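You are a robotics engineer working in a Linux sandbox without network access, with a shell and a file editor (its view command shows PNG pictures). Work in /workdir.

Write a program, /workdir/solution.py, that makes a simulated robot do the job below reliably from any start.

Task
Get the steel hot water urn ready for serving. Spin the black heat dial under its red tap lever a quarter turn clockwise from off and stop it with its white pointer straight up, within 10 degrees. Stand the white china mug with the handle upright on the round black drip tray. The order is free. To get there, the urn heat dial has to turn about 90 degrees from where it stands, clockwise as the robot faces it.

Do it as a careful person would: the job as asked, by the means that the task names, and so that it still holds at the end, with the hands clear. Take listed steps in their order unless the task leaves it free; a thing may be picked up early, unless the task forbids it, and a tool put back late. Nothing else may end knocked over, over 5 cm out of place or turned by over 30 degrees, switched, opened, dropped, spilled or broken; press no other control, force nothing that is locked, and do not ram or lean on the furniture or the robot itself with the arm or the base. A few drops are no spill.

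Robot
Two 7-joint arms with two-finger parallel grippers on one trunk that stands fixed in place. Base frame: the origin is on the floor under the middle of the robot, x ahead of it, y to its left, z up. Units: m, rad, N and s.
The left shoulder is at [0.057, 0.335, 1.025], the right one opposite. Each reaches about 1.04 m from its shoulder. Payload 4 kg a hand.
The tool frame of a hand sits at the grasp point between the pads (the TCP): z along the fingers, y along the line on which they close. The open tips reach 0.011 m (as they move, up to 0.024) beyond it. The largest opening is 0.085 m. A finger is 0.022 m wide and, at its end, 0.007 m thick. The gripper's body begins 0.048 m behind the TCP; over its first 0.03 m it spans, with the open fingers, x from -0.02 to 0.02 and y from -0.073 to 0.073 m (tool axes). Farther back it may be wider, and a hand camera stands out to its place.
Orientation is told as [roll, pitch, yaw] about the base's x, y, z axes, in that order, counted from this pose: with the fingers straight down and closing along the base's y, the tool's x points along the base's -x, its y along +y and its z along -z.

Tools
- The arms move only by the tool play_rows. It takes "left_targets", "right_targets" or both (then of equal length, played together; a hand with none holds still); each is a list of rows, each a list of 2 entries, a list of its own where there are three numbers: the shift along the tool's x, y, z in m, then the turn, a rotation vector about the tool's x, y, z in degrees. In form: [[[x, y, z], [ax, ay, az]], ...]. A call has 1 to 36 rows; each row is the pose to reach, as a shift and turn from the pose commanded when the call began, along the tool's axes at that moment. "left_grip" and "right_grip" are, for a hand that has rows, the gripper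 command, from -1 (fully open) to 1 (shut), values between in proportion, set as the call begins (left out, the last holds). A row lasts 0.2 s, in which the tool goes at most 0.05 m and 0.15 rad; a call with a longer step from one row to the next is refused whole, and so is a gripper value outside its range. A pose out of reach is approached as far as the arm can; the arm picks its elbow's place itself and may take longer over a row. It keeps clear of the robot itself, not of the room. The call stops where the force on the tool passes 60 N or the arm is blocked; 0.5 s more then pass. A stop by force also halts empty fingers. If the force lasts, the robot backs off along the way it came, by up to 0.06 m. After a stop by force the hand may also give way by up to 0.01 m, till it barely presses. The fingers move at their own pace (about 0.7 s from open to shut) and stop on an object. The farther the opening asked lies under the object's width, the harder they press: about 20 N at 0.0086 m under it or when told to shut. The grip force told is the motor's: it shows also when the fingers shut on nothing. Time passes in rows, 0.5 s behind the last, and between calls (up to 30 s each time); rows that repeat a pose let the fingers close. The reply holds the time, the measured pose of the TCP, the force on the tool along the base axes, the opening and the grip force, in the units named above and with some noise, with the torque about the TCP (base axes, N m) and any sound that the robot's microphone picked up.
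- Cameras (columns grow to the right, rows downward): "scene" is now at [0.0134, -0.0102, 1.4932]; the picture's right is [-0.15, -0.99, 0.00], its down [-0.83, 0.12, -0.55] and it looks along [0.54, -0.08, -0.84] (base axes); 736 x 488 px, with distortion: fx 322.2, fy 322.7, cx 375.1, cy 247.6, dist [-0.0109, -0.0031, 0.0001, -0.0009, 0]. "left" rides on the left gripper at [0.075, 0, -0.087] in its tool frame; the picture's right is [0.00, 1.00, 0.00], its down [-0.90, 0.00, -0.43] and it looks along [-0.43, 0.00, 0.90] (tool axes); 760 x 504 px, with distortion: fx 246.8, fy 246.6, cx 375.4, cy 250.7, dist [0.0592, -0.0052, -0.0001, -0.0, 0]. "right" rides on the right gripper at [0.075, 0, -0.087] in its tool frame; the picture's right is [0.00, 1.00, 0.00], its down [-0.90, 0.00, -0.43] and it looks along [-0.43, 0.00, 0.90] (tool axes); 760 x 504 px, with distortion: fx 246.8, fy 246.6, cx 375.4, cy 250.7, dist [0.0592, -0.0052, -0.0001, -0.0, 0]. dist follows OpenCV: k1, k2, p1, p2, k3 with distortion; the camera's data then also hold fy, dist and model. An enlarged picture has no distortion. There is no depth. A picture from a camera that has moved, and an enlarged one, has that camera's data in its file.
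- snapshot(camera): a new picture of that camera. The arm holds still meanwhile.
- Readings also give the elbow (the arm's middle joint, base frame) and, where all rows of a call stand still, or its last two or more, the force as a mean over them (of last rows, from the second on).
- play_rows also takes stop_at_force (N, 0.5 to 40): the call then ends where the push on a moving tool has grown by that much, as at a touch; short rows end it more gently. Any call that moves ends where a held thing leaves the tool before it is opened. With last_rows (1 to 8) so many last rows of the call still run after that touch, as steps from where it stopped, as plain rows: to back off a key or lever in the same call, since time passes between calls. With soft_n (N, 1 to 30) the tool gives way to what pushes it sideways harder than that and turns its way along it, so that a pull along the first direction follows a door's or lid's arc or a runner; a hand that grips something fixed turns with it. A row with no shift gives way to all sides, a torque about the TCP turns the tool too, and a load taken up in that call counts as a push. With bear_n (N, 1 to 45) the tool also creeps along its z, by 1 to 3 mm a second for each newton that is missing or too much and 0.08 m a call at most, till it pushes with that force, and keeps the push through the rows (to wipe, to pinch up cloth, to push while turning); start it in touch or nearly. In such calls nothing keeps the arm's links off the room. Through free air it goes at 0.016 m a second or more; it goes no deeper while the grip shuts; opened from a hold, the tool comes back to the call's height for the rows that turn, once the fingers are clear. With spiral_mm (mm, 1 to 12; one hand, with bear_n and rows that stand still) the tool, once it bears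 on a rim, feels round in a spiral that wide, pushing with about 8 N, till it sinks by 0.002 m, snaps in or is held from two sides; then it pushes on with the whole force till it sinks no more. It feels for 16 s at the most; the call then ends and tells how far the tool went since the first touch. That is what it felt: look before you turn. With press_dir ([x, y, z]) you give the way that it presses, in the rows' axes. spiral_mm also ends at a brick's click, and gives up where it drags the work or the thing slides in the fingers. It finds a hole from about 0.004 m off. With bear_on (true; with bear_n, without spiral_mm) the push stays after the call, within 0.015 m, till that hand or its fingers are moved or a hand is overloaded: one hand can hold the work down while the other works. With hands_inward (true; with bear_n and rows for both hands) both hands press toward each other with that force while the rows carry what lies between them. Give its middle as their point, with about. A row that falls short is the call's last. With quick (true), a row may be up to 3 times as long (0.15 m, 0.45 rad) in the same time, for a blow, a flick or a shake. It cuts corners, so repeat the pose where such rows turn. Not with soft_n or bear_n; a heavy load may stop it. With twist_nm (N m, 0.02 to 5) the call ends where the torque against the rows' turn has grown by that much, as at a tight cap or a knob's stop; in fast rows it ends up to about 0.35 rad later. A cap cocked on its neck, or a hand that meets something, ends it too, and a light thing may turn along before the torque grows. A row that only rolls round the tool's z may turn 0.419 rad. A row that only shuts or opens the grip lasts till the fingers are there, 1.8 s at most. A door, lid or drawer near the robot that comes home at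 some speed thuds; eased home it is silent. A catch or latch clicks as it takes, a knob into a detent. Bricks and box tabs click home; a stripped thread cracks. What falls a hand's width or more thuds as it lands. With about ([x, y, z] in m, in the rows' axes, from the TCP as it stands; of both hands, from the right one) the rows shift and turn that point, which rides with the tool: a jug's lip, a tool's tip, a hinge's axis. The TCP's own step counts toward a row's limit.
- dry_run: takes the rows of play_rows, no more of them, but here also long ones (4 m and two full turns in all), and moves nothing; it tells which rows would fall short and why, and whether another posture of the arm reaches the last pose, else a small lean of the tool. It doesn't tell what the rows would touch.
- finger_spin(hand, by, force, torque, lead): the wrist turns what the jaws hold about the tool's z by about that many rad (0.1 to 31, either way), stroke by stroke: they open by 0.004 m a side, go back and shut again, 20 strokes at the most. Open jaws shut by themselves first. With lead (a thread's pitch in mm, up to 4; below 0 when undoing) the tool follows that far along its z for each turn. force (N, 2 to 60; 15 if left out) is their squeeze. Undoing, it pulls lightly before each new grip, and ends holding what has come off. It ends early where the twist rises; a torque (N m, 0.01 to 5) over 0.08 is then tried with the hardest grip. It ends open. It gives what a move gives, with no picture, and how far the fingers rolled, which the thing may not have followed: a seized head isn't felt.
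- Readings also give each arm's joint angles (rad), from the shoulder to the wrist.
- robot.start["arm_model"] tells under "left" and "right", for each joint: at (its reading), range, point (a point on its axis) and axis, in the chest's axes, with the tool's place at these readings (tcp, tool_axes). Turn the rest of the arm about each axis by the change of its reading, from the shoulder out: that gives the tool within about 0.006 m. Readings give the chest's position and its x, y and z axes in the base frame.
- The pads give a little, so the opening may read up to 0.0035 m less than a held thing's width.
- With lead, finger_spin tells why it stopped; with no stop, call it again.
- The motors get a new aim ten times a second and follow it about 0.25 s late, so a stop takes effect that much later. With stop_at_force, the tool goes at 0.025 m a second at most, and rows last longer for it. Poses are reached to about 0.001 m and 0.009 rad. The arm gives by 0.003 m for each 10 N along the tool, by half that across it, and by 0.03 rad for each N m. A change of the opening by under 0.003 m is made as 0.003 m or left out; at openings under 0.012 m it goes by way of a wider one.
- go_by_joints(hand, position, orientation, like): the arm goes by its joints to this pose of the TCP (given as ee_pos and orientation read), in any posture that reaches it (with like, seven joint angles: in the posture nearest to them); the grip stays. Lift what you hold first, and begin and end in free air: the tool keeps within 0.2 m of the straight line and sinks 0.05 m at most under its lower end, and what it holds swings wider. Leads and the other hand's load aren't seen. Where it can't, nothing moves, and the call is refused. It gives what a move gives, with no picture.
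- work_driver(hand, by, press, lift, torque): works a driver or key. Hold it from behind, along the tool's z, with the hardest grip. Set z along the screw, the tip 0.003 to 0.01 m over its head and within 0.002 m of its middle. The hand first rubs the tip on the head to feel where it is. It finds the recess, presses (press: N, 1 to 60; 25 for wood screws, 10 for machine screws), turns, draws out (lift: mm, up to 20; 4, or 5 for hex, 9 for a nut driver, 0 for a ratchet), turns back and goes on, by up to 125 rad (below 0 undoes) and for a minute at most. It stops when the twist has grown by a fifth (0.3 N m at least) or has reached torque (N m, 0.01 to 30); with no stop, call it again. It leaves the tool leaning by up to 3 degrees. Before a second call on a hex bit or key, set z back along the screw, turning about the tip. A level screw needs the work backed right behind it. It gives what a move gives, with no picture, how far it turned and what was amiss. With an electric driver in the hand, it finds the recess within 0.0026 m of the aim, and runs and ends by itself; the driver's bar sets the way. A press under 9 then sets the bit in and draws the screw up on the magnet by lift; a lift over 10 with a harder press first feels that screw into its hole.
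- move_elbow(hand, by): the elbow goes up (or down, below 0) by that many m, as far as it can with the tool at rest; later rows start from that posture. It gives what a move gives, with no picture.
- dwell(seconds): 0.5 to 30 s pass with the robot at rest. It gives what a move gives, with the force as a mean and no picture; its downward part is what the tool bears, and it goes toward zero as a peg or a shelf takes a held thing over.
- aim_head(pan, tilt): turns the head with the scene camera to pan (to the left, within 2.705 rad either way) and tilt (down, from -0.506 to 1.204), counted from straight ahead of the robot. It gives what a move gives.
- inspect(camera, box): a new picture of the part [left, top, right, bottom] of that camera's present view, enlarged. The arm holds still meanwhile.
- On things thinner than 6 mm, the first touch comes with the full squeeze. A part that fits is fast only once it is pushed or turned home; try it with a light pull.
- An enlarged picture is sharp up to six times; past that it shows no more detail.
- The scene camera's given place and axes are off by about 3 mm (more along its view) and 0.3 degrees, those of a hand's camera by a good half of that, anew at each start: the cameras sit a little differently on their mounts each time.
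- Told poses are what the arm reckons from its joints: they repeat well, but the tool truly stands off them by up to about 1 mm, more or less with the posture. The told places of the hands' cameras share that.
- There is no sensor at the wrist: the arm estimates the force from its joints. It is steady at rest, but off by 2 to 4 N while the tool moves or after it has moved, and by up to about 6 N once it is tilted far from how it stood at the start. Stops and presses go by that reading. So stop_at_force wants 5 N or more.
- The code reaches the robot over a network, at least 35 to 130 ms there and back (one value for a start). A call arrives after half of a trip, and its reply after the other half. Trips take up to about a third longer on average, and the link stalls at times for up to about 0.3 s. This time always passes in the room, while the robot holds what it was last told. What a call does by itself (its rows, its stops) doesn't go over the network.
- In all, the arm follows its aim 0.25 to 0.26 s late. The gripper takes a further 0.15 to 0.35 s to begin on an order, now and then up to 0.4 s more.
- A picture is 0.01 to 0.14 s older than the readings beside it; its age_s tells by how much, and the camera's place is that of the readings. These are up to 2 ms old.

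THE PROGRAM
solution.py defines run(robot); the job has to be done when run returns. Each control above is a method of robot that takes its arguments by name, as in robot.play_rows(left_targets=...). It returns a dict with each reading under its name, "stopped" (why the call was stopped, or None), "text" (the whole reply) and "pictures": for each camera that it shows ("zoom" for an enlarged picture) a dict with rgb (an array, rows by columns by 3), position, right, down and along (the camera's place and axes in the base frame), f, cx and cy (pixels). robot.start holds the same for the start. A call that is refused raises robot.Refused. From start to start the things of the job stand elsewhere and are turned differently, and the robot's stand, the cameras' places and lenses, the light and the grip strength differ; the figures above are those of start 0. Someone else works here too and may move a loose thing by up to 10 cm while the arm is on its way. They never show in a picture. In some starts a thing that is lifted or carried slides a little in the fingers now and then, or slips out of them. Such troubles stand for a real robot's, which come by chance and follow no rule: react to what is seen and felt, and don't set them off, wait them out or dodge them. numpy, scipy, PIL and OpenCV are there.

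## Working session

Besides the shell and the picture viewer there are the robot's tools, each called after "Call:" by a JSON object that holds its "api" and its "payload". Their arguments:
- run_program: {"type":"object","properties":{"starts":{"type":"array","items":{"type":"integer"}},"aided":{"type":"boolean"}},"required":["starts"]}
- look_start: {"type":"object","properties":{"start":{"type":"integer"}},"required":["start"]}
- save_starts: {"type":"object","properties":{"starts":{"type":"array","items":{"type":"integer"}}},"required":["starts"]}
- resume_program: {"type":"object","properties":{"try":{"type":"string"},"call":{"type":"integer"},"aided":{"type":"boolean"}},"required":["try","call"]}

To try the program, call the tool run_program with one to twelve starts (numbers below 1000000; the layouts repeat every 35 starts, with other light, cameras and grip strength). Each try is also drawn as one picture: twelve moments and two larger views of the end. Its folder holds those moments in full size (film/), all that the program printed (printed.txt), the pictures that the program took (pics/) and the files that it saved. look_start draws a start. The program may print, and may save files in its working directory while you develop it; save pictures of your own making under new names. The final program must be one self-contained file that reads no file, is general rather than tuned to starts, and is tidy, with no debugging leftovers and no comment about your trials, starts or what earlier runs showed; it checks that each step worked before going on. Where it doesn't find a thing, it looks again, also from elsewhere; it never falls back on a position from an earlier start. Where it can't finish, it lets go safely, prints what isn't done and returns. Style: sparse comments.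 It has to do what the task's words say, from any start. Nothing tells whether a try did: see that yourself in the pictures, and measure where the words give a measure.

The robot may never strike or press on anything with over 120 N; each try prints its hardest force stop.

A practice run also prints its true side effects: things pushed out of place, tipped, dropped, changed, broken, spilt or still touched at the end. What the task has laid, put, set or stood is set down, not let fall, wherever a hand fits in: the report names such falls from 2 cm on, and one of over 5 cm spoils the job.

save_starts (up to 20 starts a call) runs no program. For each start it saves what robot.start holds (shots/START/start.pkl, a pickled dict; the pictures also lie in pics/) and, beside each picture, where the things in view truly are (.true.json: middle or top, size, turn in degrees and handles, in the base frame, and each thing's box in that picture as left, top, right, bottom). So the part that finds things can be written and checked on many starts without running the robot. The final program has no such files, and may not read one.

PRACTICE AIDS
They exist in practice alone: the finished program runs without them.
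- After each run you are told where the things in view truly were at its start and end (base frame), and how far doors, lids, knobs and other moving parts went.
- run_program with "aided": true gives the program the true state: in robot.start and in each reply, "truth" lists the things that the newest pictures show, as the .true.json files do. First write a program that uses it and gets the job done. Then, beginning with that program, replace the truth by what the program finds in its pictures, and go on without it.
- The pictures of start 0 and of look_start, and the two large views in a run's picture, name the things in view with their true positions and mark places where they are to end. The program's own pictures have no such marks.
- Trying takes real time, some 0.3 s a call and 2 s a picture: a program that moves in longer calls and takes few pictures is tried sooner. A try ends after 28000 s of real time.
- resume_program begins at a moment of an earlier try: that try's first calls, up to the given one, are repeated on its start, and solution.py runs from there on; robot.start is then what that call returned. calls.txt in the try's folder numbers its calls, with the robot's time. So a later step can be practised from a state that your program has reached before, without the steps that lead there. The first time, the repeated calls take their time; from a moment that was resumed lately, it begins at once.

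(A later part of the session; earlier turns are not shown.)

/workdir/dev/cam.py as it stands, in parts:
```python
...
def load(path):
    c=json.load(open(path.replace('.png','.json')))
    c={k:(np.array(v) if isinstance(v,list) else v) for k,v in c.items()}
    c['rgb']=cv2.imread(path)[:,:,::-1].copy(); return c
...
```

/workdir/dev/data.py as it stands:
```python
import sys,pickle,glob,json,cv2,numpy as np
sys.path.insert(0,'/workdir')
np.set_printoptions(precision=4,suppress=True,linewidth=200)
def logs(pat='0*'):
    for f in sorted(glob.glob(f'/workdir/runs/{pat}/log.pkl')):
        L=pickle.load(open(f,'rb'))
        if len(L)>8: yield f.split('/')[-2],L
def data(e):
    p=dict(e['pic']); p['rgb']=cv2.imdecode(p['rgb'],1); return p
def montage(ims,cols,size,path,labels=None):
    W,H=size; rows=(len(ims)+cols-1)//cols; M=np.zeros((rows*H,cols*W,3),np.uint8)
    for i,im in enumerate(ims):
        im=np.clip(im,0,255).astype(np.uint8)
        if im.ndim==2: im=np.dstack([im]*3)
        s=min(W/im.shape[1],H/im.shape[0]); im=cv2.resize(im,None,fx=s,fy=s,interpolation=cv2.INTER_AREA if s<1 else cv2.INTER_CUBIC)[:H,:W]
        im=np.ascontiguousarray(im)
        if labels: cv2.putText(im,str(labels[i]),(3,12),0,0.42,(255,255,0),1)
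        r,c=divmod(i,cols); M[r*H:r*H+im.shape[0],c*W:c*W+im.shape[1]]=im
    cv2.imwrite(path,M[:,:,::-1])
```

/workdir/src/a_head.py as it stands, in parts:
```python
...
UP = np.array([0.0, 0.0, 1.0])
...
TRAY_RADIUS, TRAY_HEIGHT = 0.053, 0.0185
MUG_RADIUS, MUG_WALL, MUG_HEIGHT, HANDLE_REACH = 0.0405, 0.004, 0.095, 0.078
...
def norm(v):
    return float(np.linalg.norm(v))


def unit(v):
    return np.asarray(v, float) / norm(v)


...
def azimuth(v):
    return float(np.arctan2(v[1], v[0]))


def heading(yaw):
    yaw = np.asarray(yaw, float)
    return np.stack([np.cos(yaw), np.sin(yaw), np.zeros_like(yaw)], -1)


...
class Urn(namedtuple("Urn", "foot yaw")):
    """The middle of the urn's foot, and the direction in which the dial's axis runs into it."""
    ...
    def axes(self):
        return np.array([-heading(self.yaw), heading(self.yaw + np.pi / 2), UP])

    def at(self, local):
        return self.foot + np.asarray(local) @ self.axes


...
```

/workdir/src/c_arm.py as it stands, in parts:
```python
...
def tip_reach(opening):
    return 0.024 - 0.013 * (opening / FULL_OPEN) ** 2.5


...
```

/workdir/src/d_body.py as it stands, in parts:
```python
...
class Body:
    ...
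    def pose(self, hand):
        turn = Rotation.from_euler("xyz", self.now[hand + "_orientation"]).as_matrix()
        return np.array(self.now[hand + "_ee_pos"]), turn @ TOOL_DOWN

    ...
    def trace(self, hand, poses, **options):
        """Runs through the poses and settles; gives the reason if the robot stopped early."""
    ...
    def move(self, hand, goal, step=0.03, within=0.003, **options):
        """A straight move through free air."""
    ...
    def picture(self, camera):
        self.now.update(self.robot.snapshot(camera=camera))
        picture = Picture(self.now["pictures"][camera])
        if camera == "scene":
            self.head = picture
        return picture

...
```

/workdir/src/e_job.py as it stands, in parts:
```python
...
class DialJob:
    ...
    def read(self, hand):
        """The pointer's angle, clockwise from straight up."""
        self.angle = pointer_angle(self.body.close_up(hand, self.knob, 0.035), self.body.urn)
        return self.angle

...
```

View /workdir/pics/a.png

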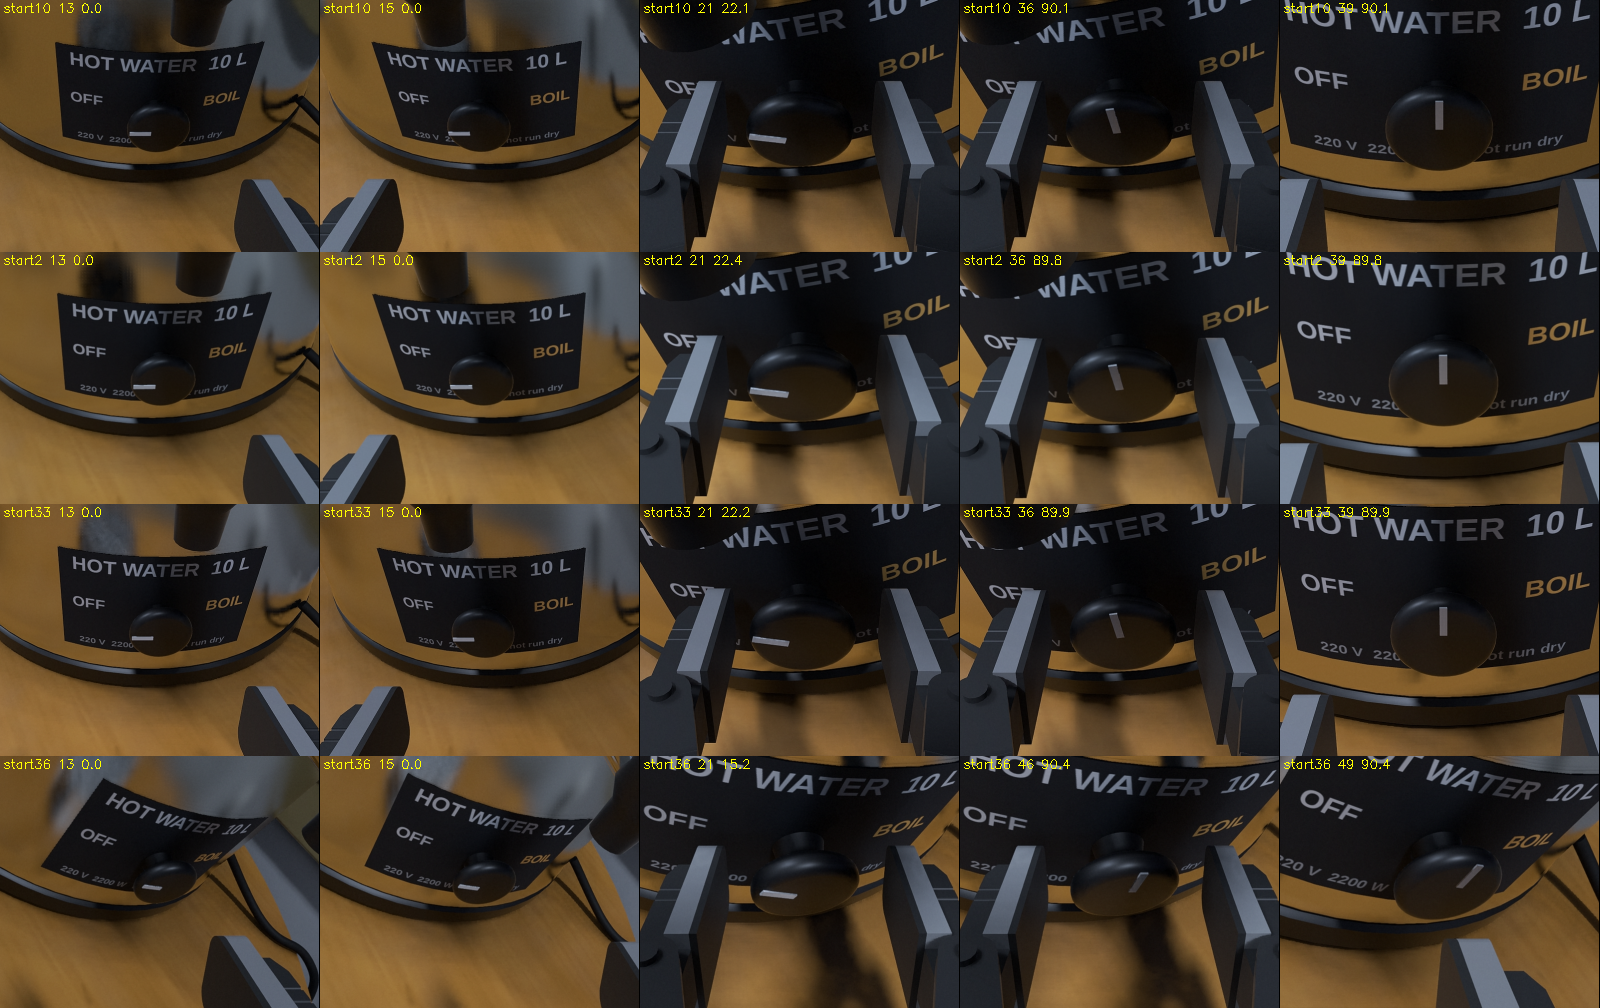

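View /workdir/pics/b.png

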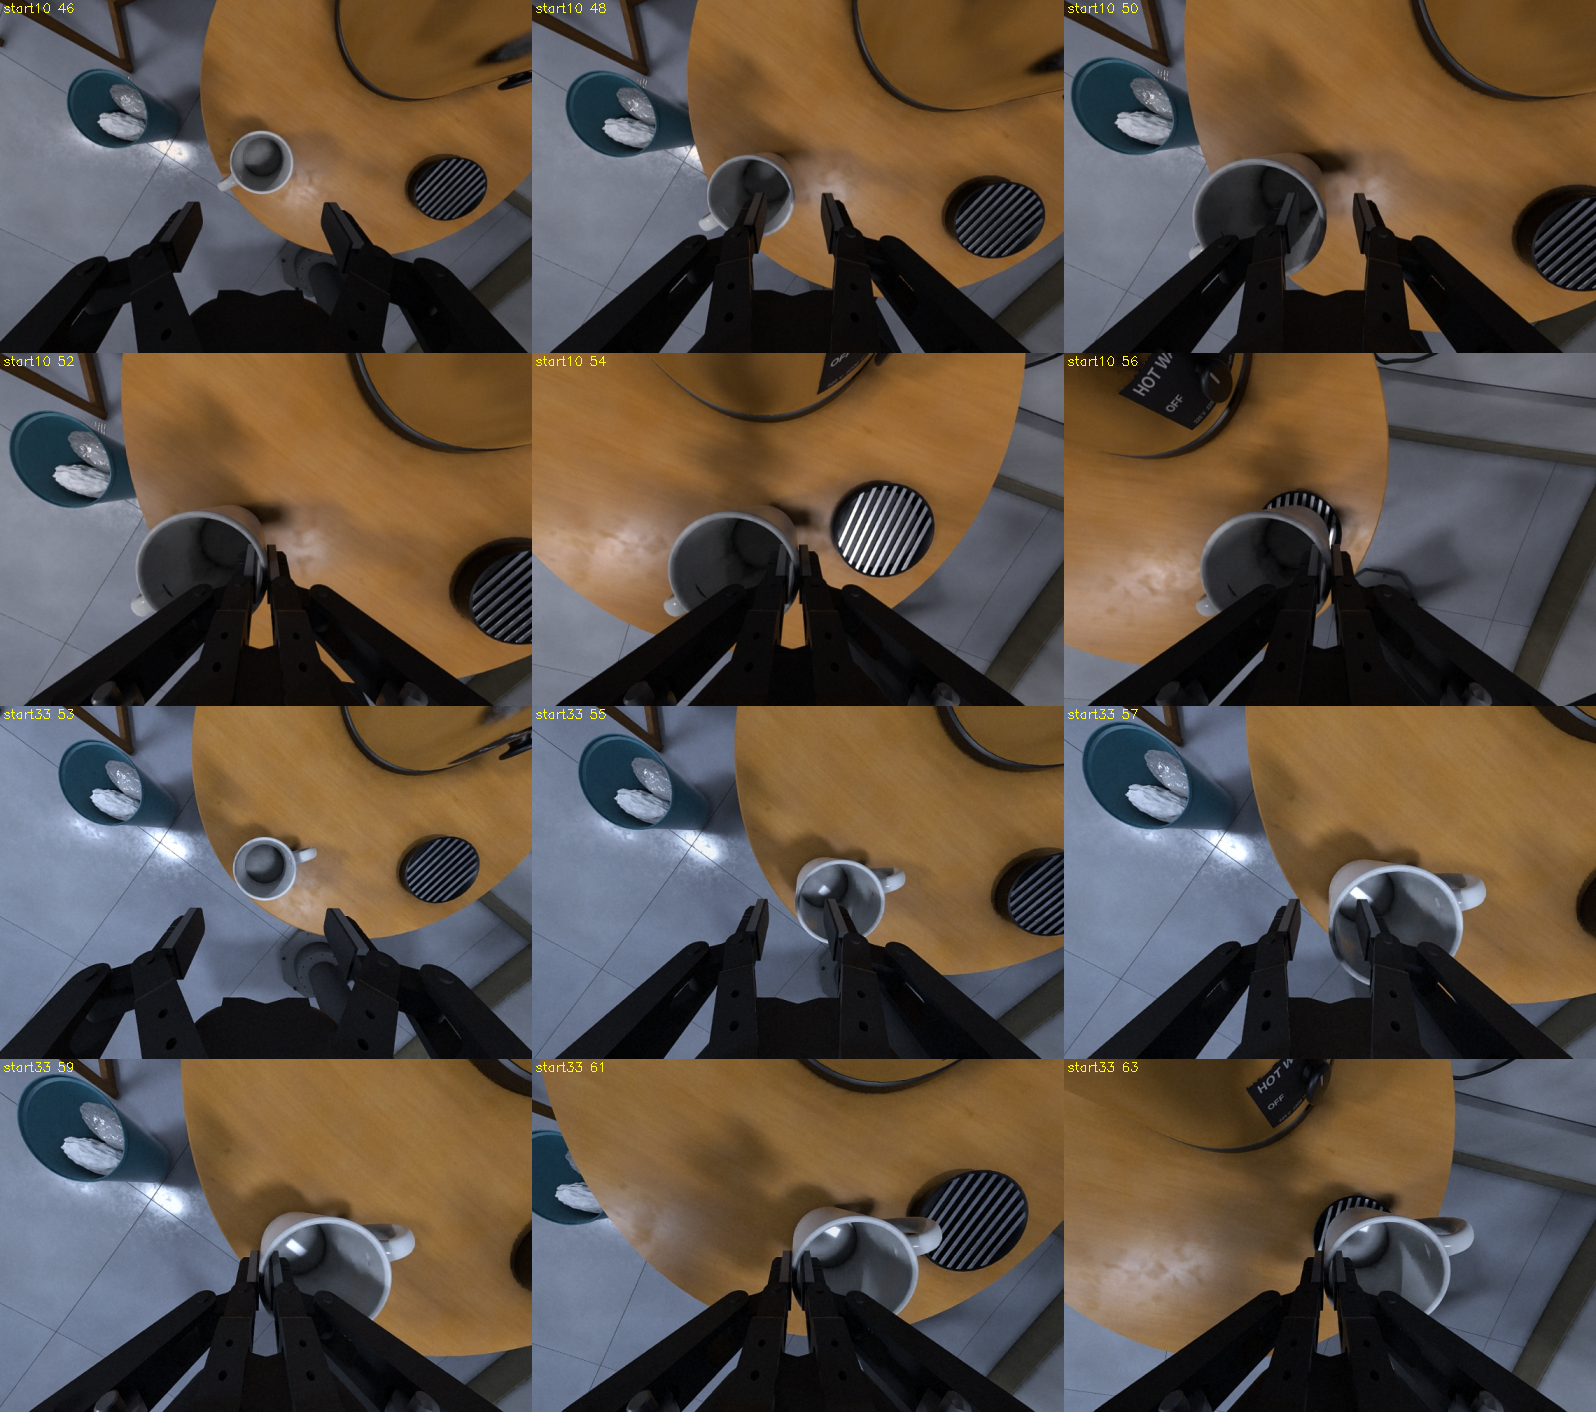

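```bash
cd /workdir && python - <<'EOF'
import sys; sys.path.insert(0,'dev')
from data import *
for n,L in logs('010*'):
    out=[]
    for e in L:
        if e['call']=='snapshot' and e['args']['camera']!='scene':
            m=e['truth']['mug']; h=e['args']['camera']; r=e['reply']
            y=np.radians(m['yaw']); ax=np.array(m['centre'])-0.019*np.array([np.cos(y),np.sin(y),0])
            d=np.array(r[h+'_ee_pos'])-ax
            out.append(f"[{e['n']} w{r[h+'_width']*1000:.0f} xy({ax[0]:.3f},{ax[1]:.3f}) dz{d[2]*1000:.0f} r{np.hypot(*d[:2])*1000:.0f} t{m['tilt']}]")
    print(n[4:],' '.join(out))
print(L[2]['reply'].keys())
EOF
grep -h "stopped\|sound\|thud" runs/010_*/trace.txt | cut -d'[' -f5- | cut -c1-110 | sed 's/[0-9]//g' | sort | uniq -c
```

```text
      9 "stopped in row  (left hand): the force on the tool changed by as much as was asked; the commanded pose now 
      3 "stopped in row  (right hand): the force on the tool changed by as much as was asked; the commanded pose nowTraceback (most recent call last):
  File "<stdin>", line 9, in <module>
KeyError: 'left_ee_pos'
```

```bash
cd /workdir && python - <<'EOF'
import sys; sys.path.insert(0,'dev')
from data import *
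n,L=next(logs('010*'))
for e in L[:7]+L[-5:-3]: print(e['n'],e['call'],e['reply'],{k:v for k,v in e['pic'].items() if k!='rgb'})
EOF
```

```text
5 snapshot {'stopped': None, 'text': 'taken', 'taken': ''} {'position': array([ 0.0255, -0.0057,  1.5096]), 'right': array([-0.0694, -0.9976,  0.    ]), 'down': array([-0.6985,  0.0486, -0.714 ]), 'along': array([ 0.7123, -0.0495, -0.7002]), 'f': 357.4, 'cx': 375.1, 'cy': 247.6, 'fy': 358.0, 'dist': array([-0.0109, -0.0031,  0.0001, -0.0009,  0.    ]), 'model': 'radial', 'age_s': 0.088}
7 snapshot {'stopped': None, 'text': 'taken', 'taken': ''} {'position': array([ 0.0288, -0.0149,  1.5186]), 'right': array([-0.1724, -0.985 ,  0.    ]), 'down': array([-0.6104,  0.1068, -0.7849]), 'along': array([ 0.7731, -0.1353, -0.6196]), 'f': 357.4, 'cx': 375.1, 'cy': 247.6, 'fy': 358.0, 'dist': array([-0.0109, -0.0031,  0.0001, -0.0009,  0.    ]), 'model': 'radial', 'age_s': 0.094}
8 inspect {'stopped': None, 'text': '3.02 times; it has an f, cx and cy of its own', '3.02 times; it has an f, cx and cy of its own': ''} {'position': array([ 0.0288, -0.0149,  1.5186]), 'right': array([-0.1724, -0.985 ,  0.    ]), 'down': array([-0.6104,  0.1068, -0.7849]), 'along': array([ 0.7731, -0.1353, -0.6196]), 'f': 1080.2, 'cx': 452.8, 'cy': 316.1, 'age_s': 0.081}
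9 inspect {'stopped': None, 'text': '2.20 times; it has an f, cx and cy of its own', '2.20 times; it has an f, cx and cy of its own': ''} {'position': array([ 0.0288, -0.0149,  1.5186]), 'right': array([-0.1724, -0.985 ,  0.    ]), 'down': array([-0.6104,  0.1068, -0.7849]), 'along': array([ 0.7731, -0.1353, -0.6196]), 'f': 785.2, 'cx': 472.7, 'cy': 135.3, 'age_s': 0.078}
10 inspect {'stopped': None, 'text': '5.28 times; it has an f, cx and cy of its own', '5.28 times; it has an f, cx and cy of its own': ''} {'position': array([ 0.0288, -0.0149,  1.5186]), 'right': array([-0.1724, -0.985 ,  0.    ]), 'down': array([-0.6104,  0.1068, -0.7849]), 'along': array([ 0.7731, -0.1353, -0.6196]), 'f': 1887.0, 'cx': 1005.5, 'cy': -60.1, 'age_s': 0.088}
13 inspect {'stopped': None, 'text': '3.30 times; it has an f, cx and cy of its own', '3.30 times; it has an f, cx and cy of its own': ''} {'position': array([ 0.6618, -0.1457,  0.9002]), 'right': array([ 0.3399, -0.9404, -0.0015]), 'down': array([-0.6372, -0.2291, -0.7358]), 'along': array([ 0.6917,  0.2511, -0.6772]), 'f': 813.5, 'cx': 254.9, 'cy': 241.6, 'age_s': 0.091}
15 inspect {'stopped': None, 'text': '3.32 times; it has an f, cx and cy of its own', '3.32 times; it has an f, cx and cy of its own': ''} {'position': array([ 0.6813, -0.2022,  0.9011]), 'right': array([ 0.34  , -0.9404, -0.0016]), 'down': array([-0.6367, -0.2291, -0.7362]), 'along': array([ 0.692 ,  0.2513, -0.6767]), 'f': 818.8, 'cx': 506.6, 'cy': 239.8, 'age_s': 0.084}
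52 snapshot {'stopped': None, 'text': 'taken', 'taken': ''} {'position': array([0.8083, 0.1541, 0.9027]), 'right': array([-0.1819, -0.9833, -0.0045]), 'down': array([-0.9659,  0.1779,  0.1884]), 'along': array([-0.1845,  0.0386, -0.9821]), 'f': 246.8, 'cx': 375.4, 'cy': 250.7, 'fy': 246.6, 'dist': array([ 0.0592, -0.0052, -0.0001, -0.    ,  0.    ]), 'model': 'radial', 'age_s': 0.074}
54 snapshot {'stopped': None, 'text': 'taken', 'taken': ''} {'position': array([ 0.7345, -0.0154,  0.9184]), 'right': array([-0.4135, -0.9106,  0.0028]), 'down': array([-0.8957,  0.4072,  0.1787]), 'along': array([-0.1637,  0.0714, -0.9839]), 'f': 246.8, 'cx': 375.4, 'cy': 250.7, 'fy': 246.6, 'dist': array([ 0.0592, -0.0052, -0.0001, -0.    ,  0.    ]), 'model': 'radial', 'age_s': 0.096}
```

```bash
cd /workdir && cat > src/b_see.py <<'EOF'

# ---------------------------------------------------------------- seeing

class Picture:
    def __init__(self, data):
        self.rgb = np.array(data["rgb"], np.float32)
        self.position = np.array(data["position"], float)
        self.axes = np.array([data["right"], data["down"], data["along"]], float)
        self.focal = np.array([data["f"], data.get("fy", data["f"])], float)
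        self.centre = np.array([data["cx"], data["cy"]], float)
        self.dist = np.array(data.get("dist", np.zeros(5)), float)
        self.hidden = np.zeros(self.rgb.shape[:2], np.uint8)

    def project(self, points):
        local = (points - self.position) @ self.axes.T
        depth = np.maximum(local[..., 2], 1e-4)
        x, y = local[..., 0] / depth, local[..., 1] / depth
        k1, k2, p1, p2, k3 = self.dist
        r2 = np.minimum(x * x + y * y, 4)
        gain = 1 + r2 * (k1 + r2 * (k2 + r2 * k3)) + 2 * (p1 * np.clip(y, -2, 2) + p2 * np.clip(x, -2, 2))
        return np.stack([x * gain + p2 * r2, y * gain + p1 * r2], -1) * self.focal + self.centre

    def ray(self, pixel):
        flat = ((np.asarray(pixel, float) - self.centre) / self.focal).reshape(1, 1, 2)
        return unit(np.r_[cv2.undistortPoints(flat, np.eye(3), self.dist).ravel(), 1] @ self.axes)

    def colours(self, near, blur):
        """Red, green and blue, blurred over that many metres at the point; NaN where hidden."""
        rgb = cv2.GaussianBlur(self.rgb, (0, 0), max(0.5, blur * self.focal[0] / norm(near - self.position)))
        rgb[self.hidden > 0] = np.nan
        return rgb

    def sample(self, image, points):
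        """The image's values where the points (rows by columns by 3) show; NaN outside it."""
        pixels = np.clip(self.project(points), -9, 9999).astype(np.float32)
        return cv2.remap(image, pixels, None, cv2.INTER_LINEAR, borderValue=(np.nan,) * 4)

    def hide(self, points):
        pixels = np.clip(self.project(points), -9999, 9999).astype(np.int32)
        cv2.fillConvexPoly(self.hidden, cv2.convexHull(pixels), 1)

    def hide_hand(self, pose, opening):
        half, tip = opening / 2, tip_reach(opening)
        pad = [(0.013, half - 0.002, tip + 0.002), (0.013, half + 0.009, tip + 0.002),
               (0.013, half - 0.002, tip - 0.04), (0.013, half + 0.015, tip - 0.035)]
        links = [(0.021, half + 0.001, tip - 0.038), (0.021, half + 0.013, tip - 0.034), (0.021, 0.003, -0.07),
                 (0.015, half + 0.032, tip - 0.046), (0.015, 0.072, tip - 0.085)]
        palm = [(0.021, 0, -0.046), (0.021, 0.03, -0.046), (0.04, 0, -0.085), (0.04, 0.03, -0.085)]
        for part, side in product((pad, links, palm), (1, -1)):
            corners = np.vstack([np.array(part) * [face, side, 1] for face in (1, -1)])
            self.hide(pose[0] + corners @ pose[1].T)

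    def hide_mug(self, rim):
        self.hide(np.vstack([rim + ring(MUG_RADIUS + 0.003, 24), rim - UP * MUG_HEIGHT + ring(MUG_RADIUS, 24)]))


def ring(radius, count):
    return radius * heading(np.arange(count) * 2 * np.pi / count)


def contrast(bright, dark, full):
    """How much the first values exceed the second, from -1 to 1, with 1 at the ratio 1 + full."""
    return np.clip(np.log((bright + 10) / (dark + 10)) / np.log(1 + full), -1, 1)


def warmth(rgb):
    return (rgb[..., 0] - rgb[..., 2]) / (rgb[..., 0] + rgb[..., 2] + 20)


def support(votes, least):
    """The mean of the votes that were cast; if under that share of them were, the rest of it counts as 0."""
    cast = np.isfinite(votes)
    return np.where(cast, votes, 0).sum(-1) / np.maximum(cast.sum(-1), least * votes.shape[-1])


def climb(score, start, steps, halvings=3):
    """A pattern search for the highest score; steps holds one row for each way to move."""
    moves = np.array(list(product((0, -1, 1), repeat=len(steps)))) @ np.array(steps)
    for scale in 0.5 ** np.arange(halvings + 1):
        for _ in range(6):
            values = score(start + moves * scale)
            best = int(np.argmax(values))
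            start = start + moves[best] * scale
            if best == 0:
                break
    return start, float(values[best])


def peaks(score, near, radius, step, count):
    """The best places, some way apart, on a level grid round a point."""
    line = np.arange(-int(radius / step), int(radius / step) + 1) * step
    shifts = np.stack(np.meshgrid(line, line, [0.0]), -1).reshape(-1, 3)
    places = near + shifts[np.linalg.norm(shifts, axis=1) <= radius]
    values = np.concatenate([score(places[k:k + 2000]) for k in range(0, len(places), 2000)])
    for _ in range(count):
        best = places[np.argmax(values)]
        values[np.linalg.norm(places - best, axis=1) < 0.015] = -np.inf
        yield best


def find_rim(picture, near, radius, least=0.0):
    """The middle of the mug's rim: a thin white ring of the right size with no wood inside it."""
    rgb = picture.colours(near, 0.0005)
    white, bare = rgb.min(-1), np.clip((0.3 - warmth(rgb)) / 0.1, 0, 1)

    def score(middles, count=72, gap=0.0042):
        inner, mid, outer = (middles[:, None] + ring(MUG_RADIUS - MUG_WALL / 2 + k * gap, count) for k in (-1, 0, 1))
        top = picture.sample(white, mid)
        ridge = contrast(top, picture.sample(white, inner), 0.4) + contrast(top, picture.sample(white, outer), 0.4)
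        return support(ridge / 2 * picture.sample(bare, inner), 0.5)

    found = []
    for place in peaks(lambda middles: score(middles, 32, 0.0055), near, radius, 0.003, 5):
        line = picture.position - place
        found.append(climb(score, place, [(0.001, 0, 0), (0, 0.001, 0), line * 0.02]))
    rim, value = max(found, key=lambda pair: pair[1])
    return rim, value


def find_tray(picture, near, radius):
    """The middle of the tray's top: a dark, colourless disc of the right size on the wood."""
    rgb = picture.colours(near, 0.001)
    wood, red = np.maximum(rgb[..., 0] - rgb[..., 2], 0), rgb[..., 0].copy()

    def score(middles, count=72, gap=0.003):
        ways = ring(1, count)
        edge = middles[:, None] + ways * TRAY_RADIUS
        edge -= UP * TRAY_HEIGHT * (((picture.position - edge) * ways).sum(-1, keepdims=True) > 0)
        inner, outer = edge - ways * gap, edge + ways * gap
        votes = np.minimum(contrast(picture.sample(wood, outer), picture.sample(wood, inner), 2.5),
                           contrast(picture.sample(red, outer), picture.sample(red, inner), 1.5))
        return support(votes, 0.45)

    found = [climb(score, place, [(0.002, 0, 0), (0, 0.002, 0)])
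             for place in peaks(lambda middles: score(middles, 32, 0.005), near, radius, 0.005, 3)]
    tray, value = max(found, key=lambda pair: pair[1])
    return tray, value
EOF
cat >> dev/data.py <<'EOF'
import re,types
def lib(*names):
    src=''.join(open(f'/workdir/src/{n}.py').read() for n in (names or ('a_head','b_see','c_arm')))
    m=types.ModuleType('S'); exec(compile(src,'S','exec'),m.__dict__); return m
def widths(run):
    W={};cur={'left':0.085,'right':0.085}
    for l in open(f'/workdir/runs/{run}/trace.txt'):
        t=l.split()
        if not t or not t[0].isdigit(): continue
        m=re.search(r' w ([-0-9.e]+)',l)
        if m: cur[t[2]]=float(m.group(1))
        W[int(t[0])]=dict(cur)
    return W
CAMAX=np.array([[0,1,0],[-0.9020,0,-0.4317],[-0.4317,0,0.9020]])
def handpose(p):
    A=np.array([p['right'],p['down'],p['along']]); R=A.T@CAMAX
    return np.array(p['position'])-R@np.array([0.075,0,-0.087]),R
def t_rim(T):
    m=T['mug']; y=np.radians(m['yaw']); return np.array(m['centre'])+[-0.019*np.cos(y),-0.019*np.sin(y),0.0475]
def t_tray(T): return np.array(T['drip tray']['centre'])+[0,0,0.0095]
def t_urn(S,T):
    d=T['urn heat dial']; yaw=S.azimuth(d['axis']); return S.Urn(np.array(d['centre'])+S.heading(yaw)*0.145-S.UP*0.058,yaw)
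EOF
cat > dev/v1.py <<'EOF'
from data import *
import time
S=lib()
A=[];lab=[]
for n,L in logs('010*'):
    W=widths(n); out=[]
    for e in L:
        if e['call']=='snapshot' and e['args']['camera']!='scene':
            d=data(e); p=S.Picture(d); w=W[e['n']][e['args']['camera']]; p.hide_hand(handpose(d),w)
            T=t_rim(e['truth']); t=time.time()
            r,v=S.find_rim(p,T+[0.021,-0.013,0.002],0.14); t=time.time()-t
            q=S.Picture(d); q.hide_hand(handpose(d),w); q.hide(T+S.ring(0.05,24)); r2,v2=S.find_rim(q,T,0.14)
            out.append('%d w%d %s %.2f/%.2f'%(e['n'],w*1000,np.round((r-T)*1000).astype(int),v,v2))
            if n[9:] in ('10',):
                im=d['rgb'].copy(); im[...,1][p.hidden>0]+=60
                for u in p.project(r+S.ring(0.0385,48)): cv2.circle(im,tuple(np.round(u).astype(int)),1,(255,0,0),-1)
                A.append(im); lab.append(e['n'])
    print(n[4:],round(t,2),' | '.join(out))
montage(A,3,(532,353),'../pics/b.png',lab)
EOF
cd dev && python v1.py; python -c "
import json,numpy as np
from scipy.spatial.transform import Rotation as R
import pickle
s=pickle.load(open('../shots/0/start.pkl','rb'))
for h in ('left','right'):
  p=s['pictures'][h]; A=np.array([p['right'],p['down'],p['along']]); M=R.from_euler('xyz',s[h+'_orientation']).as_matrix()@np.diag([-1,1,-1.]); print(A@M, M.T@(np.array(p['position'])-s[h+'_ee_pos']))"
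```

```text
start10 0.13 46 w85 [ 0  3 -4] 0.98/0.17 | 48 w42 [-1  4 -4] 0.95/0.44 | 50 w42 [-1  0  4] 0.70/0.41 | 52 w7 [-1  6 -5] 0.80/0.38 | 54 w7 [ 0  6 -4] 0.90/0.23 | 56 w7 [ 1  7 -5] 0.85/0.21
start13 0.14 47 w85 [ 0  3 -6] 0.98/0.23 | 49 w42 [ 0  5 -7] 0.92/0.46 | 51 w42 [-1  0  1] 0.66/0.27 | 53 w7 [-2  4 -6] 0.78/0.25 | 55 w7 [ 0  5 -7] 0.89/0.17 | 57 w7 [ 1  5 -5] 0.80/0.31
start17 0.13 46 w85 [ 0  3 -1] 0.94/0.24 | 48 w42 [ 0  3 -2] 0.98/0.23 | 51 w85 [ 1  1 -1] 0.96/0.24 | 53 w85 [ 0  2 -1] 0.93/0.21 | 55 w42 [0 3 1] 0.96/0.16 | 57 w42 [ 1  3 -3] 0.82/0.15 | 59 w7 [ 1  3 -4] 0.96/0.16 | 61 w7 [ 1  4 -1] 0.90/0.24
start2 0.13 46 w85 [ 1  3 -4] 0.93/0.26 | 48 w42 [ 1  5 -4] 0.89/0.14 | 50 w42 [1 1 2] 0.66/0.21 | 52 w7 [ 2  3 -2] 0.79/0.19 | 54 w6 [ 4  1 -2] 0.98/0.12 | 56 w6 [5 0 0] 0.93/0.27
start22 0.13 47 w84 [ 3  0 -4] 0.88/0.35 | 49 w42 [ 3  0 -2] 0.86/0.19 | 51 w42 [ 3 -1 -1] 0.85/0.18 | 53 w6 [ 3 -1 -2] 0.78/0.19 | 55 w6 [2 1 0] 0.76/0.17 | 57 w6 [ 3 -2 -3] 0.73/0.27
start26 0.12 47 w85 [ 1  2 -4] 0.87/0.22 | 49 w41 [ 2  2 -1] 0.81/0.46 | 51 w41 [2 3 1] 0.82/0.19 | 53 w7 [0 4 4] 0.84/0.13 | 55 w7 [1 4 2] 0.82/0.14 | 57 w7 [ 2  0 -1] 0.79/0.28
start29 0.12 46 w85 [-1  2 -1] 0.98/0.16 | 48 w42 [0 2 1] 0.87/0.08 | 50 w42 [0 4 5] 0.86/0.21 | 52 w7 [-1  0 -1] 0.86/0.24 | 54 w7 [-1 -1  0] 0.84/0.17 | 56 w6 [-6 -2 -6] 0.95/0.23
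start3 0.14 46 w85 [-2  3 -1] 0.89/0.14 | 48 w42 [-2  2  1] 0.87/0.19 | 50 w42 [-2  3  3] 0.89/0.29 | 52 w7 [-2  0 -2] 0.85/0.27 | 54 w7 [-2  2  1] 0.82/0.19 | 56 w7 [-1  0 -2] 0.83/0.27
start33 0.12 46 w85 [ 0 -2 -3] 0.95/0.14 | 48 w41 [ -10 -107    1] 0.10/0.16 | 51 w85 [-2 -2 -1] 0.92/0.15 | 53 w85 [-1 -2 -2] 0.97/0.19 | 55 w42 [ 0 -2 -1] 0.88/0.19 | 57 w42 [-1 -1  2] 0.85/0.20 | 59 w7 [ 0 -4 -4] 0.92/0.23 | 61 w6 [-4 -4 -7] 0.90/0.18 | 63 w6 [-5 -4 -7] 0.92/0.26
start36 0.12 57 w85 [ 2  1 -1] 0.94/0.20 | 59 w42 [ 2  2 -1] 0.90/0.16 | 61 w42 [-1  0  5] 0.75/0.24 | 63 w8 [1 0 2] 0.85/0.25 | 65 w8 [1 0 1] 0.90/0.24 | 67 w8 [ 4  2 -2] 0.92/0.38
start5 0.12 46 w85 [ 0  5 -3] 0.93/0.20 | 48 w42 [ 1  5 -3] 0.94/0.33 | 50 w42 [-1  1  4] 0.69/0.23 | 52 w6 [0 3 0] 0.80/0.23 | 54 w6 [ 1  5 -3] 0.93/0.20 | 56 w6 [ 1  9 -5] 0.88/0.23
start8 0.12 47 w85 [ 0  4 -5] 0.88/0.32 | 49 w42 [ 1  5 -2] 0.79/0.22 | 51 w42 [ 1  4 -2] 0.83/0.16 | 53 w7 [ 0  3 -2] 0.80/0.18 | 55 w7 [ 1  3 -3] 0.78/0.17 | 57 w7 [ 2  5 -1] 0.76/0.29
[[-2.98598918e-04  1.00000080e+00  7.00598599e-04]
 [-9.02861944e-01  1.02000250e-04 -4.29895137e-01]
 [-4.29896122e-01 -7.68299472e-04  9.02861597e-01]] [ 0.07472561  0.0001251  -0.08734963]
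[[ 3.98374668e-04  1.00000990e+00  1.99211483e-04]
 [-9.02669781e-01  4.23176274e-04 -4.30395314e-01]
 [-4.30302880e-01  6.89202632e-05  9.02662931e-01]] [ 0.07482625  0.00038665 -0.08664948]
```

View /workdir/pics/b.png

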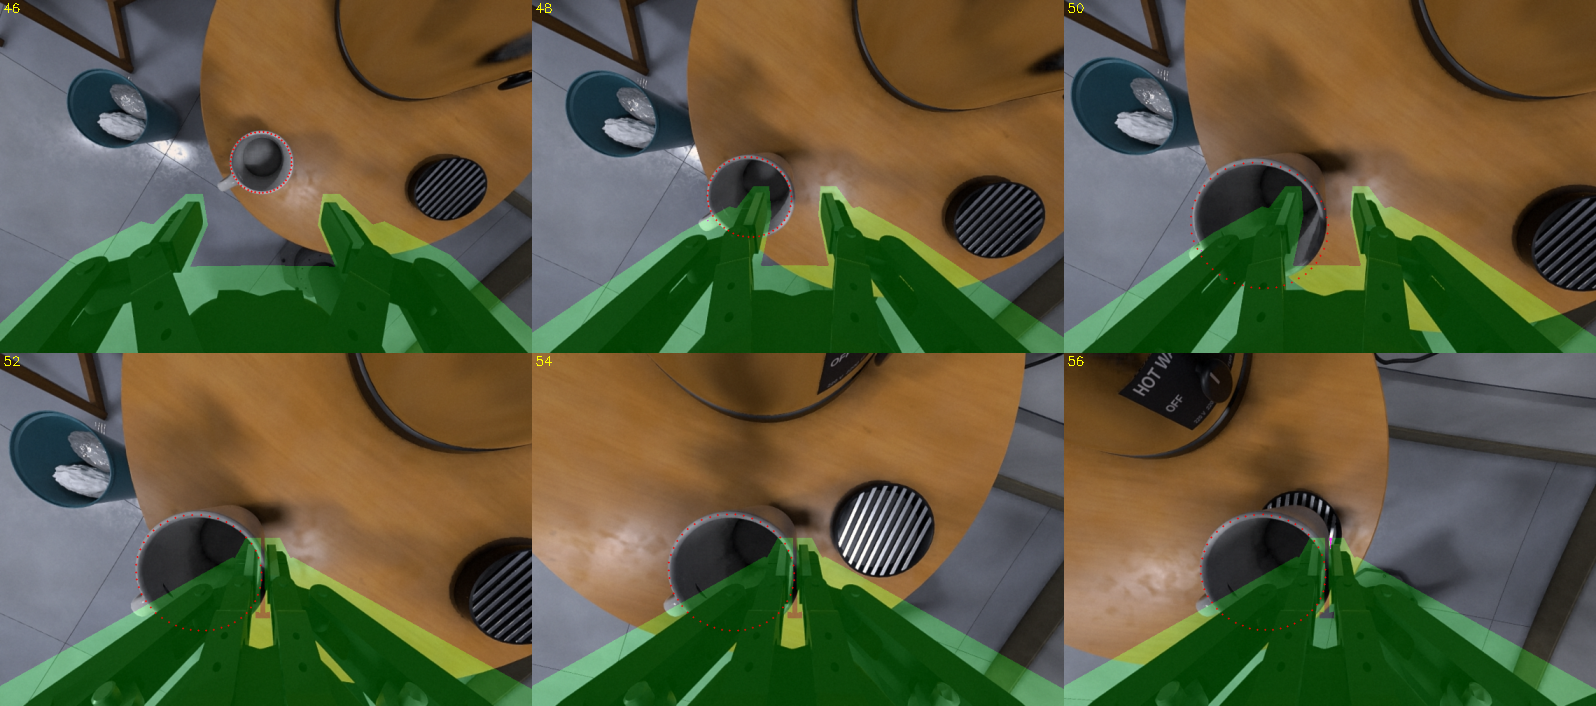

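```bash
cd /workdir/dev && python - <<'EOF'
from data import *
S=lib()
A=[];lab=[]
for n,L in logs('010*'):
    if n[9:] in ('33','17'):
        for e in [e for e in L if e['call']=='snapshot' and e['args']['camera']!='scene'][:3]:
            d=data(e); p=S.Picture(d); im=d['rgb'].copy(); T=t_rim(e['truth']); print(n,e['n'],T,'mug' in e['seen'],handpose(d)[0])
            for u in p.project(T+S.ring(0.0385,48)): cv2.circle(im,tuple(np.round(u).astype(int)),1,(255,0,0),-1)
            A.append(im); lab.append(f"{n} {e['n']}")
montage(A,3,(480,318),'../pics/b.png',lab)
EOF
```

```text
010_start17 46 [0.6361 0.1439 0.8045] True [0.6116 0.1519 0.9146]
010_start17 48 [0.6922 0.1344 0.8045] True [0.6216 0.1075 0.8512]
010_start17 51 [0.6922 0.1344 0.8045] True [0.6115 0.1521 0.9142]
010_start33 46 [0.7747 0.2965 0.8045] True [0.7491 0.2969 0.9141]
010_start33 48 [0.7    0.2606 0.8045] True [0.7745 0.3338 0.8513]
010_start33 51 [0.7    0.2606 0.8045] True [0.7483 0.2975 0.9152]
```

View /workdir/pics/b.png

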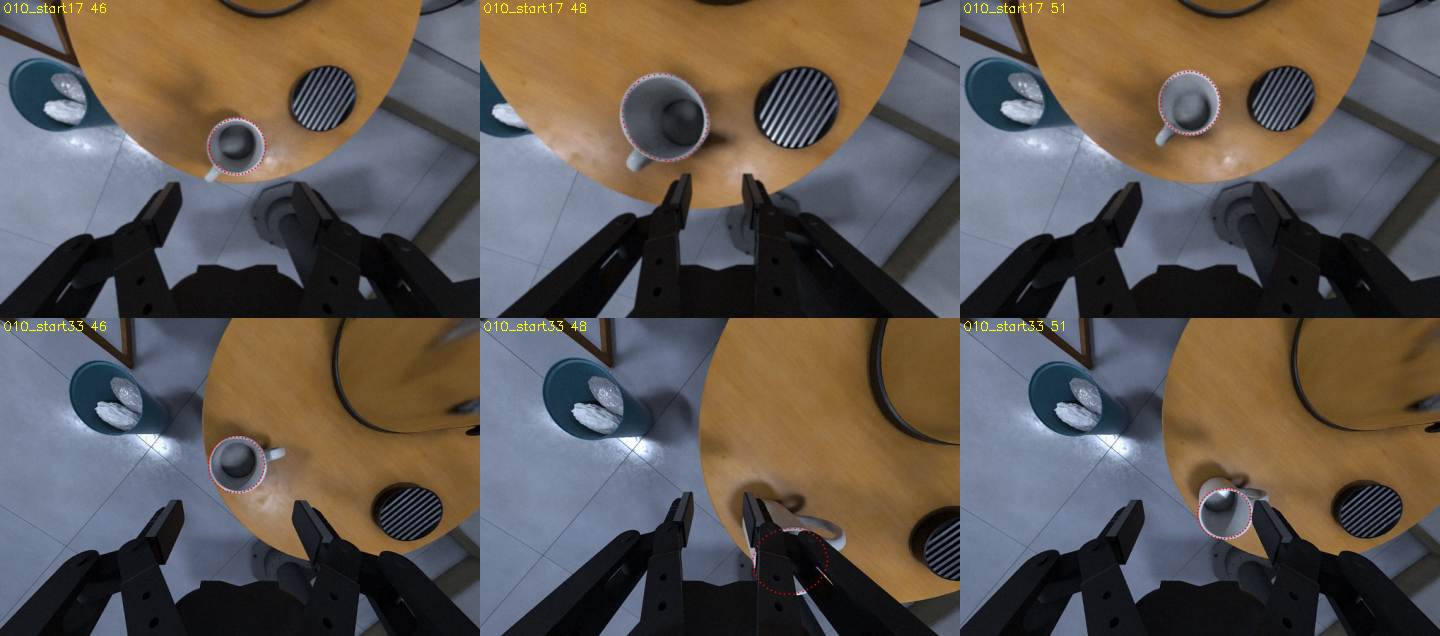

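```bash
cd /workdir && python - <<'EOF'
p='src/b_see.py'; s=open(p).read()
s=s.replace("""        links = [(0.021, half + 0.001, tip - 0.038), (0.021, half + 0.013, tip - 0.034), (0.021, 0.003, -0.07),
                 (0.015, half + 0.032, tip - 0.046), (0.015, 0.072, tip - 0.085)]
        palm = [(0.021, 0, -0.046), (0.021, 0.03, -0.046), (0.04, 0, -0.085), (0.04, 0.03, -0.085)]""","""        links = [(0.02, half, tip - 0.04), (0.02, half + 0.013, tip - 0.037), (0.02, 0.003, -0.07),
                 (0.009, half + 0.032, tip - 0.048), (0.009, 0.069, tip - 0.087)]
        palm = [(0.016, 0, -0.052), (0.016, 0.03, -0.052), (0.038, 0, -0.085), (0.038, 0.03, -0.085)]""")
open(p,'w').write(s)
EOF
cat > dev/v2.py <<'EOF'
from data import *
import time
S=lib()
mm=lambda v:str(np.round(v*1000).astype(int)).replace('  ',' ')
for n,L in logs('010*'):
    W=widths(n); out=[]
    H=[e for e in L if e['call']=='inspect' and e['args']['camera']=='scene']
    for e in (H[1],H[2],H[-2],H[-1]):
        d=data(e); p=S.Picture(d); T=t_rim(e['truth']); U=t_urn(S,e['truth']); t=time.time()
        near=U.foot+S.UP*(0.095+0.004)
        r,v=S.find_rim(p,near,0.5); t=time.time()-t
        p.hide_mug(r); r2,v2=S.find_rim(p,near,0.5)
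        tt=t_tray(e['truth']); near=U.foot+S.UP*0.0185
        y,w=S.find_tray(p,near,0.45); p.hide(np.vstack([y+S.ring(0.03,12)])); 
        out.append('%s %.2f/%.2f T%s %.2f'%(mm(r-T),v,v2,mm((y-tt)[:2]),w))
    print(n[4:],round(t,2),' | '.join(out))
    out=[]
    for e in L:
        if e['call']=='snapshot' and e['args']['camera']!='scene':
            d=data(e); p=S.Picture(d); w=W[e['n']][e['args']['camera']]; p.hide_hand(handpose(d),w)
            T=t_rim(e['truth']); r,v=S.find_rim(p,T,0.03); p.hide_mug(r); tt=t_tray(e['truth'])
            y,w=S.find_tray(p,tt+[0.02,0.01,0],0.14)
            out.append('%d %s %.2f'%(e['n'],mm((y-tt)[:2]),w))
    print('      hand tray',' | '.join(out))
EOF
cd dev && python v2.py
```

```text
start10 0.68 [ 10  1 -11] 0.99/0.47 T[-1 -1] 0.70 | [ 12  1 -13] 1.00/0.50 T[235 82] 0.24 | [ 17 -3 -21] 0.99/0.44 T[ 5 -1] 0.62 | [ 14 -2 -17] 1.00/0.44 T[ 1 -2] 0.60
      hand tray 46 [0 1] 0.73 | 48 [0 2] 0.75 | 50 [3 4] 0.71 | 52 [3 4] 0.72 | 54 [2 3] 0.77 | 56 [2 0] 0.83
start13 0.77 [ 8  0 -17] 0.97/0.24 T[-6 -1] 0.70 | [ 12  2 -22] 0.98/0.26 T[337 371] 0.22 | [ 14 -4 -24] 0.97/0.37 T[ 0 -2] 0.69 | [ 14 -3 -24] 0.98/0.38 T[-4 -1] 0.68
      hand tray 47 [0 4] 0.71 | 49 [0 5] 0.73 | 51 [3 8] 0.61 | 53 [3 8] 0.62 | 55 [1 4] 0.85 | 57 [1 0] 0.79
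start17 0.69 [ 5 10 -10] 1.00/0.30 T[-3 7] 0.70 | [ 5 10 -10] 1.00/0.33 T[-3 7] 0.78 | [ 10  7 -17] 1.00/0.44 T[3 7] 0.61 | [ 10  7 -17] 1.00/0.31 T[-1 7] 0.61
      hand tray 46 [ 1 -1] 0.76 | 48 [1 0] 0.82 | 51 [ 2 -1] 0.77 | 53 [1 0] 0.67 | 55 [-1 0] 0.67 | 57 [2 1] 0.72 | 59 [2 1] 0.71 | 61 [ 2 -2] 0.70
start2 0.7 [ 6 13 -15] 0.98/0.30 T[-5 8] 0.72 | [ 8 14 -19] 0.98/0.23 T[-5 8] 0.38 | [ 5  8 -14] 0.98/0.31 T[0 8] 0.72 | [ 5  8 -14] 0.98/0.40 T[-5 7] 0.69
      hand tray 46 [2 1] 0.73 | 48 [1 1] 0.74 | 50 [1 1] 0.72 | 52 [2 1] 0.72 | 54 [0 3] 0.83 | 56 [3 0] 0.65
start22 0.73 [ 0  9 -13] 0.98/0.27 T[-11  6] 0.71 | [ 0  8 -13] 0.99/0.45 T[-10  4] 0.65 | [ 1  5 -15] 0.98/0.33 T[-5 6] 0.74 | [ -1  5 -14] 0.98/0.37 T[-6 6] 0.69
      hand tray 47 [ 0 -7] 0.46 | 49 [-1 -1] 0.74 | 51 [-1 0] 0.77 | 53 [-1 0] 0.79 | 55 [3 2] 0.80 | 57 [ 2 -1] 0.71
start26 0.68 [ 5  0 -11] 0.99/0.28 T[-4 0] 0.71 | [ 7  1 -15] 0.99/0.48 T[-4 -2] 0.63 | [ 6 -2 -12] 0.98/0.29 T[-1 0] 0.67 | [ 7 -2 -14] 0.99/0.39 T[-2 0] 0.69
      hand tray 47 [-1 -1] 0.75 | 49 [0 1] 0.71 | 51 [-1 0] 0.71 | 53 [0 0] 0.74 | 55 [3 2] 0.78 | 57 [1 3] 0.65
start29 0.67 [ 12  2 -17] 1.00/0.30 T[0 1] 0.72 | [ 10  2 -15] 1.00/0.49 T[ 0 -1] 0.77 | [ 14 -2 -21] 1.00/0.32 T[ 5 -2] 0.47 | [ 10 -2 -15] 1.00/0.39 T[235 -28] 0.51
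      hand tray 46 [ 1 -2] 0.72 | 48 [ 0 -2] 0.72 | 50 [-2 1] 0.61 | 52 [-2 1] 0.60 | 54 [-1 -1] 0.74 | 56 [ 3 -1] 0.80
start3 0.7 [ 1  8 -10] 1.00/0.31 T[-6 5] 0.75 | [ 1  8 -10] 1.00/0.23 T[212 75] 0.23 | [ 3  4 -14] 1.00/0.45 T[-5 3] 0.48 | [ 2  4 -14] 1.00/0.49 T[230 -19] 0.56
      hand tray 46 [-2 3] 0.72 | 48 [1 5] 0.69 | 50 [3 5] 0.62 | 52 [2 6] 0.62 | 54 [1 4] 0.81 | 56 [2 1] 0.84
start33 0.67 [ 15  3 -10] 1.00/0.48 T[ 4 -1] 0.75 | [ 14  3 -10] 1.00/0.56 T[385 351] 0.23 | [ 11 -2 -10] 1.00/0.43 T[ 8 -1] 0.58 | [ 11 -2 -10] 1.00/0.47 T[ 3 -1] 0.58
      hand tray 46 [-1 -4] 0.72 | 48 [1 0] 0.63 | 51 [ 0 -3] 0.72 | 53 [-2 -3] 0.74 | 55 [-3 -3] 0.58 | 57 [3 1] 0.39 | 59 [4 0] 0.41 | 61 [-2 -2] 0.78 | 63 [ 1 -3] 0.86
start36 0.69 [ 4  2 -11] 0.98/0.30 T[-3 0] 0.77 | [ 6  1 -13] 0.98/0.36 T[474 113] 0.21 | [ 3 -3 -10] 0.98/0.32 T[ 0 -2] 0.78 | [ 2 -3 -10] 0.97/0.38 T[-1 -2] 0.75
      hand tray 57 [ 1 -4] 0.72 | 59 [-2 -2] 0.74 | 61 [-3 -2] 0.72 | 63 [-3 -2] 0.70 | 65 [-2 0] 0.82 | 67 [-1 -3] 0.43
start5 0.62 [ 5 5 -3] 1.00/0.27 T[6 4] 0.75 | [ 4 5 -3] 1.00/0.19 T[215 59] 0.23 | [ 14  4 -14] 1.00/0.46 T[10 3] 0.65 | [ 4 4 -3] 1.00/0.33 T[9 3] 0.57
      hand tray 46 [3 6] 0.72 | 48 [2 6] 0.75 | 50 [4 9] 0.66 | 52 [4 8] 0.66 | 54 [1 4] 0.85 | 56 [4 2] 0.83
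start8 0.7 [10 2 -4] 0.98/0.26 T[ 8 -2] 0.77 | [12 1 -6] 0.98/0.45 T[ 8 -2] 0.79 | [13 -2 -8] 0.98/0.26 T[11 -3] 0.79 | [11 -2 -6] 0.98/0.27 T[11 -3] 0.75
      hand tray 47 [-2 -1] 0.52 | 49 [-3 4] 0.72 | 51 [-2 7] 0.71 | 53 [-4 5] 0.73 | 55 [1 6] 0.79 | 57 [-1 4] 0.51
```

```bash
cd /workdir/dev && python - <<'EOF'
from data import *
S=lib()
A=[];lab=[]
def grid(o,u,v,a,b,step):
    x=np.arange(a[0],a[1],step); y=np.arange(b[1],b[0],-step)
    return o+x[None,:,None]*u+y[:,None,None]*v
def marks(im,a,b,step,every):
    im=np.nan_to_num(im).astype(np.uint8).copy()
    for x in np.arange(np.ceil(a[0]/every)*every,a[1],every):
        for y in np.arange(np.ceil(b[0]/every)*every,b[1],every):
            cv2.circle(im,(int(round((x-a[0])/step)),int(round((b[1]-y)/step))),1 if abs(x)>1e-6 or abs(y)>1e-6 else 3,(0,255,0),-1)
    return im
for n,L in logs('010*'):
    H=[e for e in L if e['call']=='inspect' and e['args']['camera']=='scene']
    if n[9:] in ('33','10','3','36'):
        e=H[2]; p=S.Picture(data(e)); T=t_rim(e['truth']); r,v=S.find_rim(p,T,0.03); r=p.position+(r-p.position)*(T[2]-p.position[2])/(r[2]-p.position[2])
        a,b=(-0.01,0.09),(-0.1,0.01); G=grid(r,S.heading(np.radians(e['truth']['mug']['yaw'])),S.UP,a,b,0.0003)
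        A.append(marks(p.sample(p.rgb,G)*1.3,a,b,0.0003,0.01)); lab.append(n)
for n,L in logs('010*'):
    if n[9:] in ('2','36'):
        U=t_urn(S,L[0]['truth'])
        for e in [e for e in L if e['call']=='inspect' and e['args']['camera']!='scene'][:2]+[[e for e in L if e['call']=='inspect' and e['args']['camera']!='scene'][k] for k in (-2,-1)]:
            p=S.Picture(data(e)); a,b=(-0.025,0.025),(-0.025,0.025); G=grid(U.at([0.1505,0,0.058]),-U.axes[1],S.UP,a,b,0.00014)
            A.append(marks(np.clip(p.sample(p.rgb,G)*1.8,0,255),a,b,0.00014,0.005)); lab.append(f"{n} {e['n']}")
montage(A,4,(360,360),'../pics/a.png',lab)
EOF
```

```text
(no output)
```

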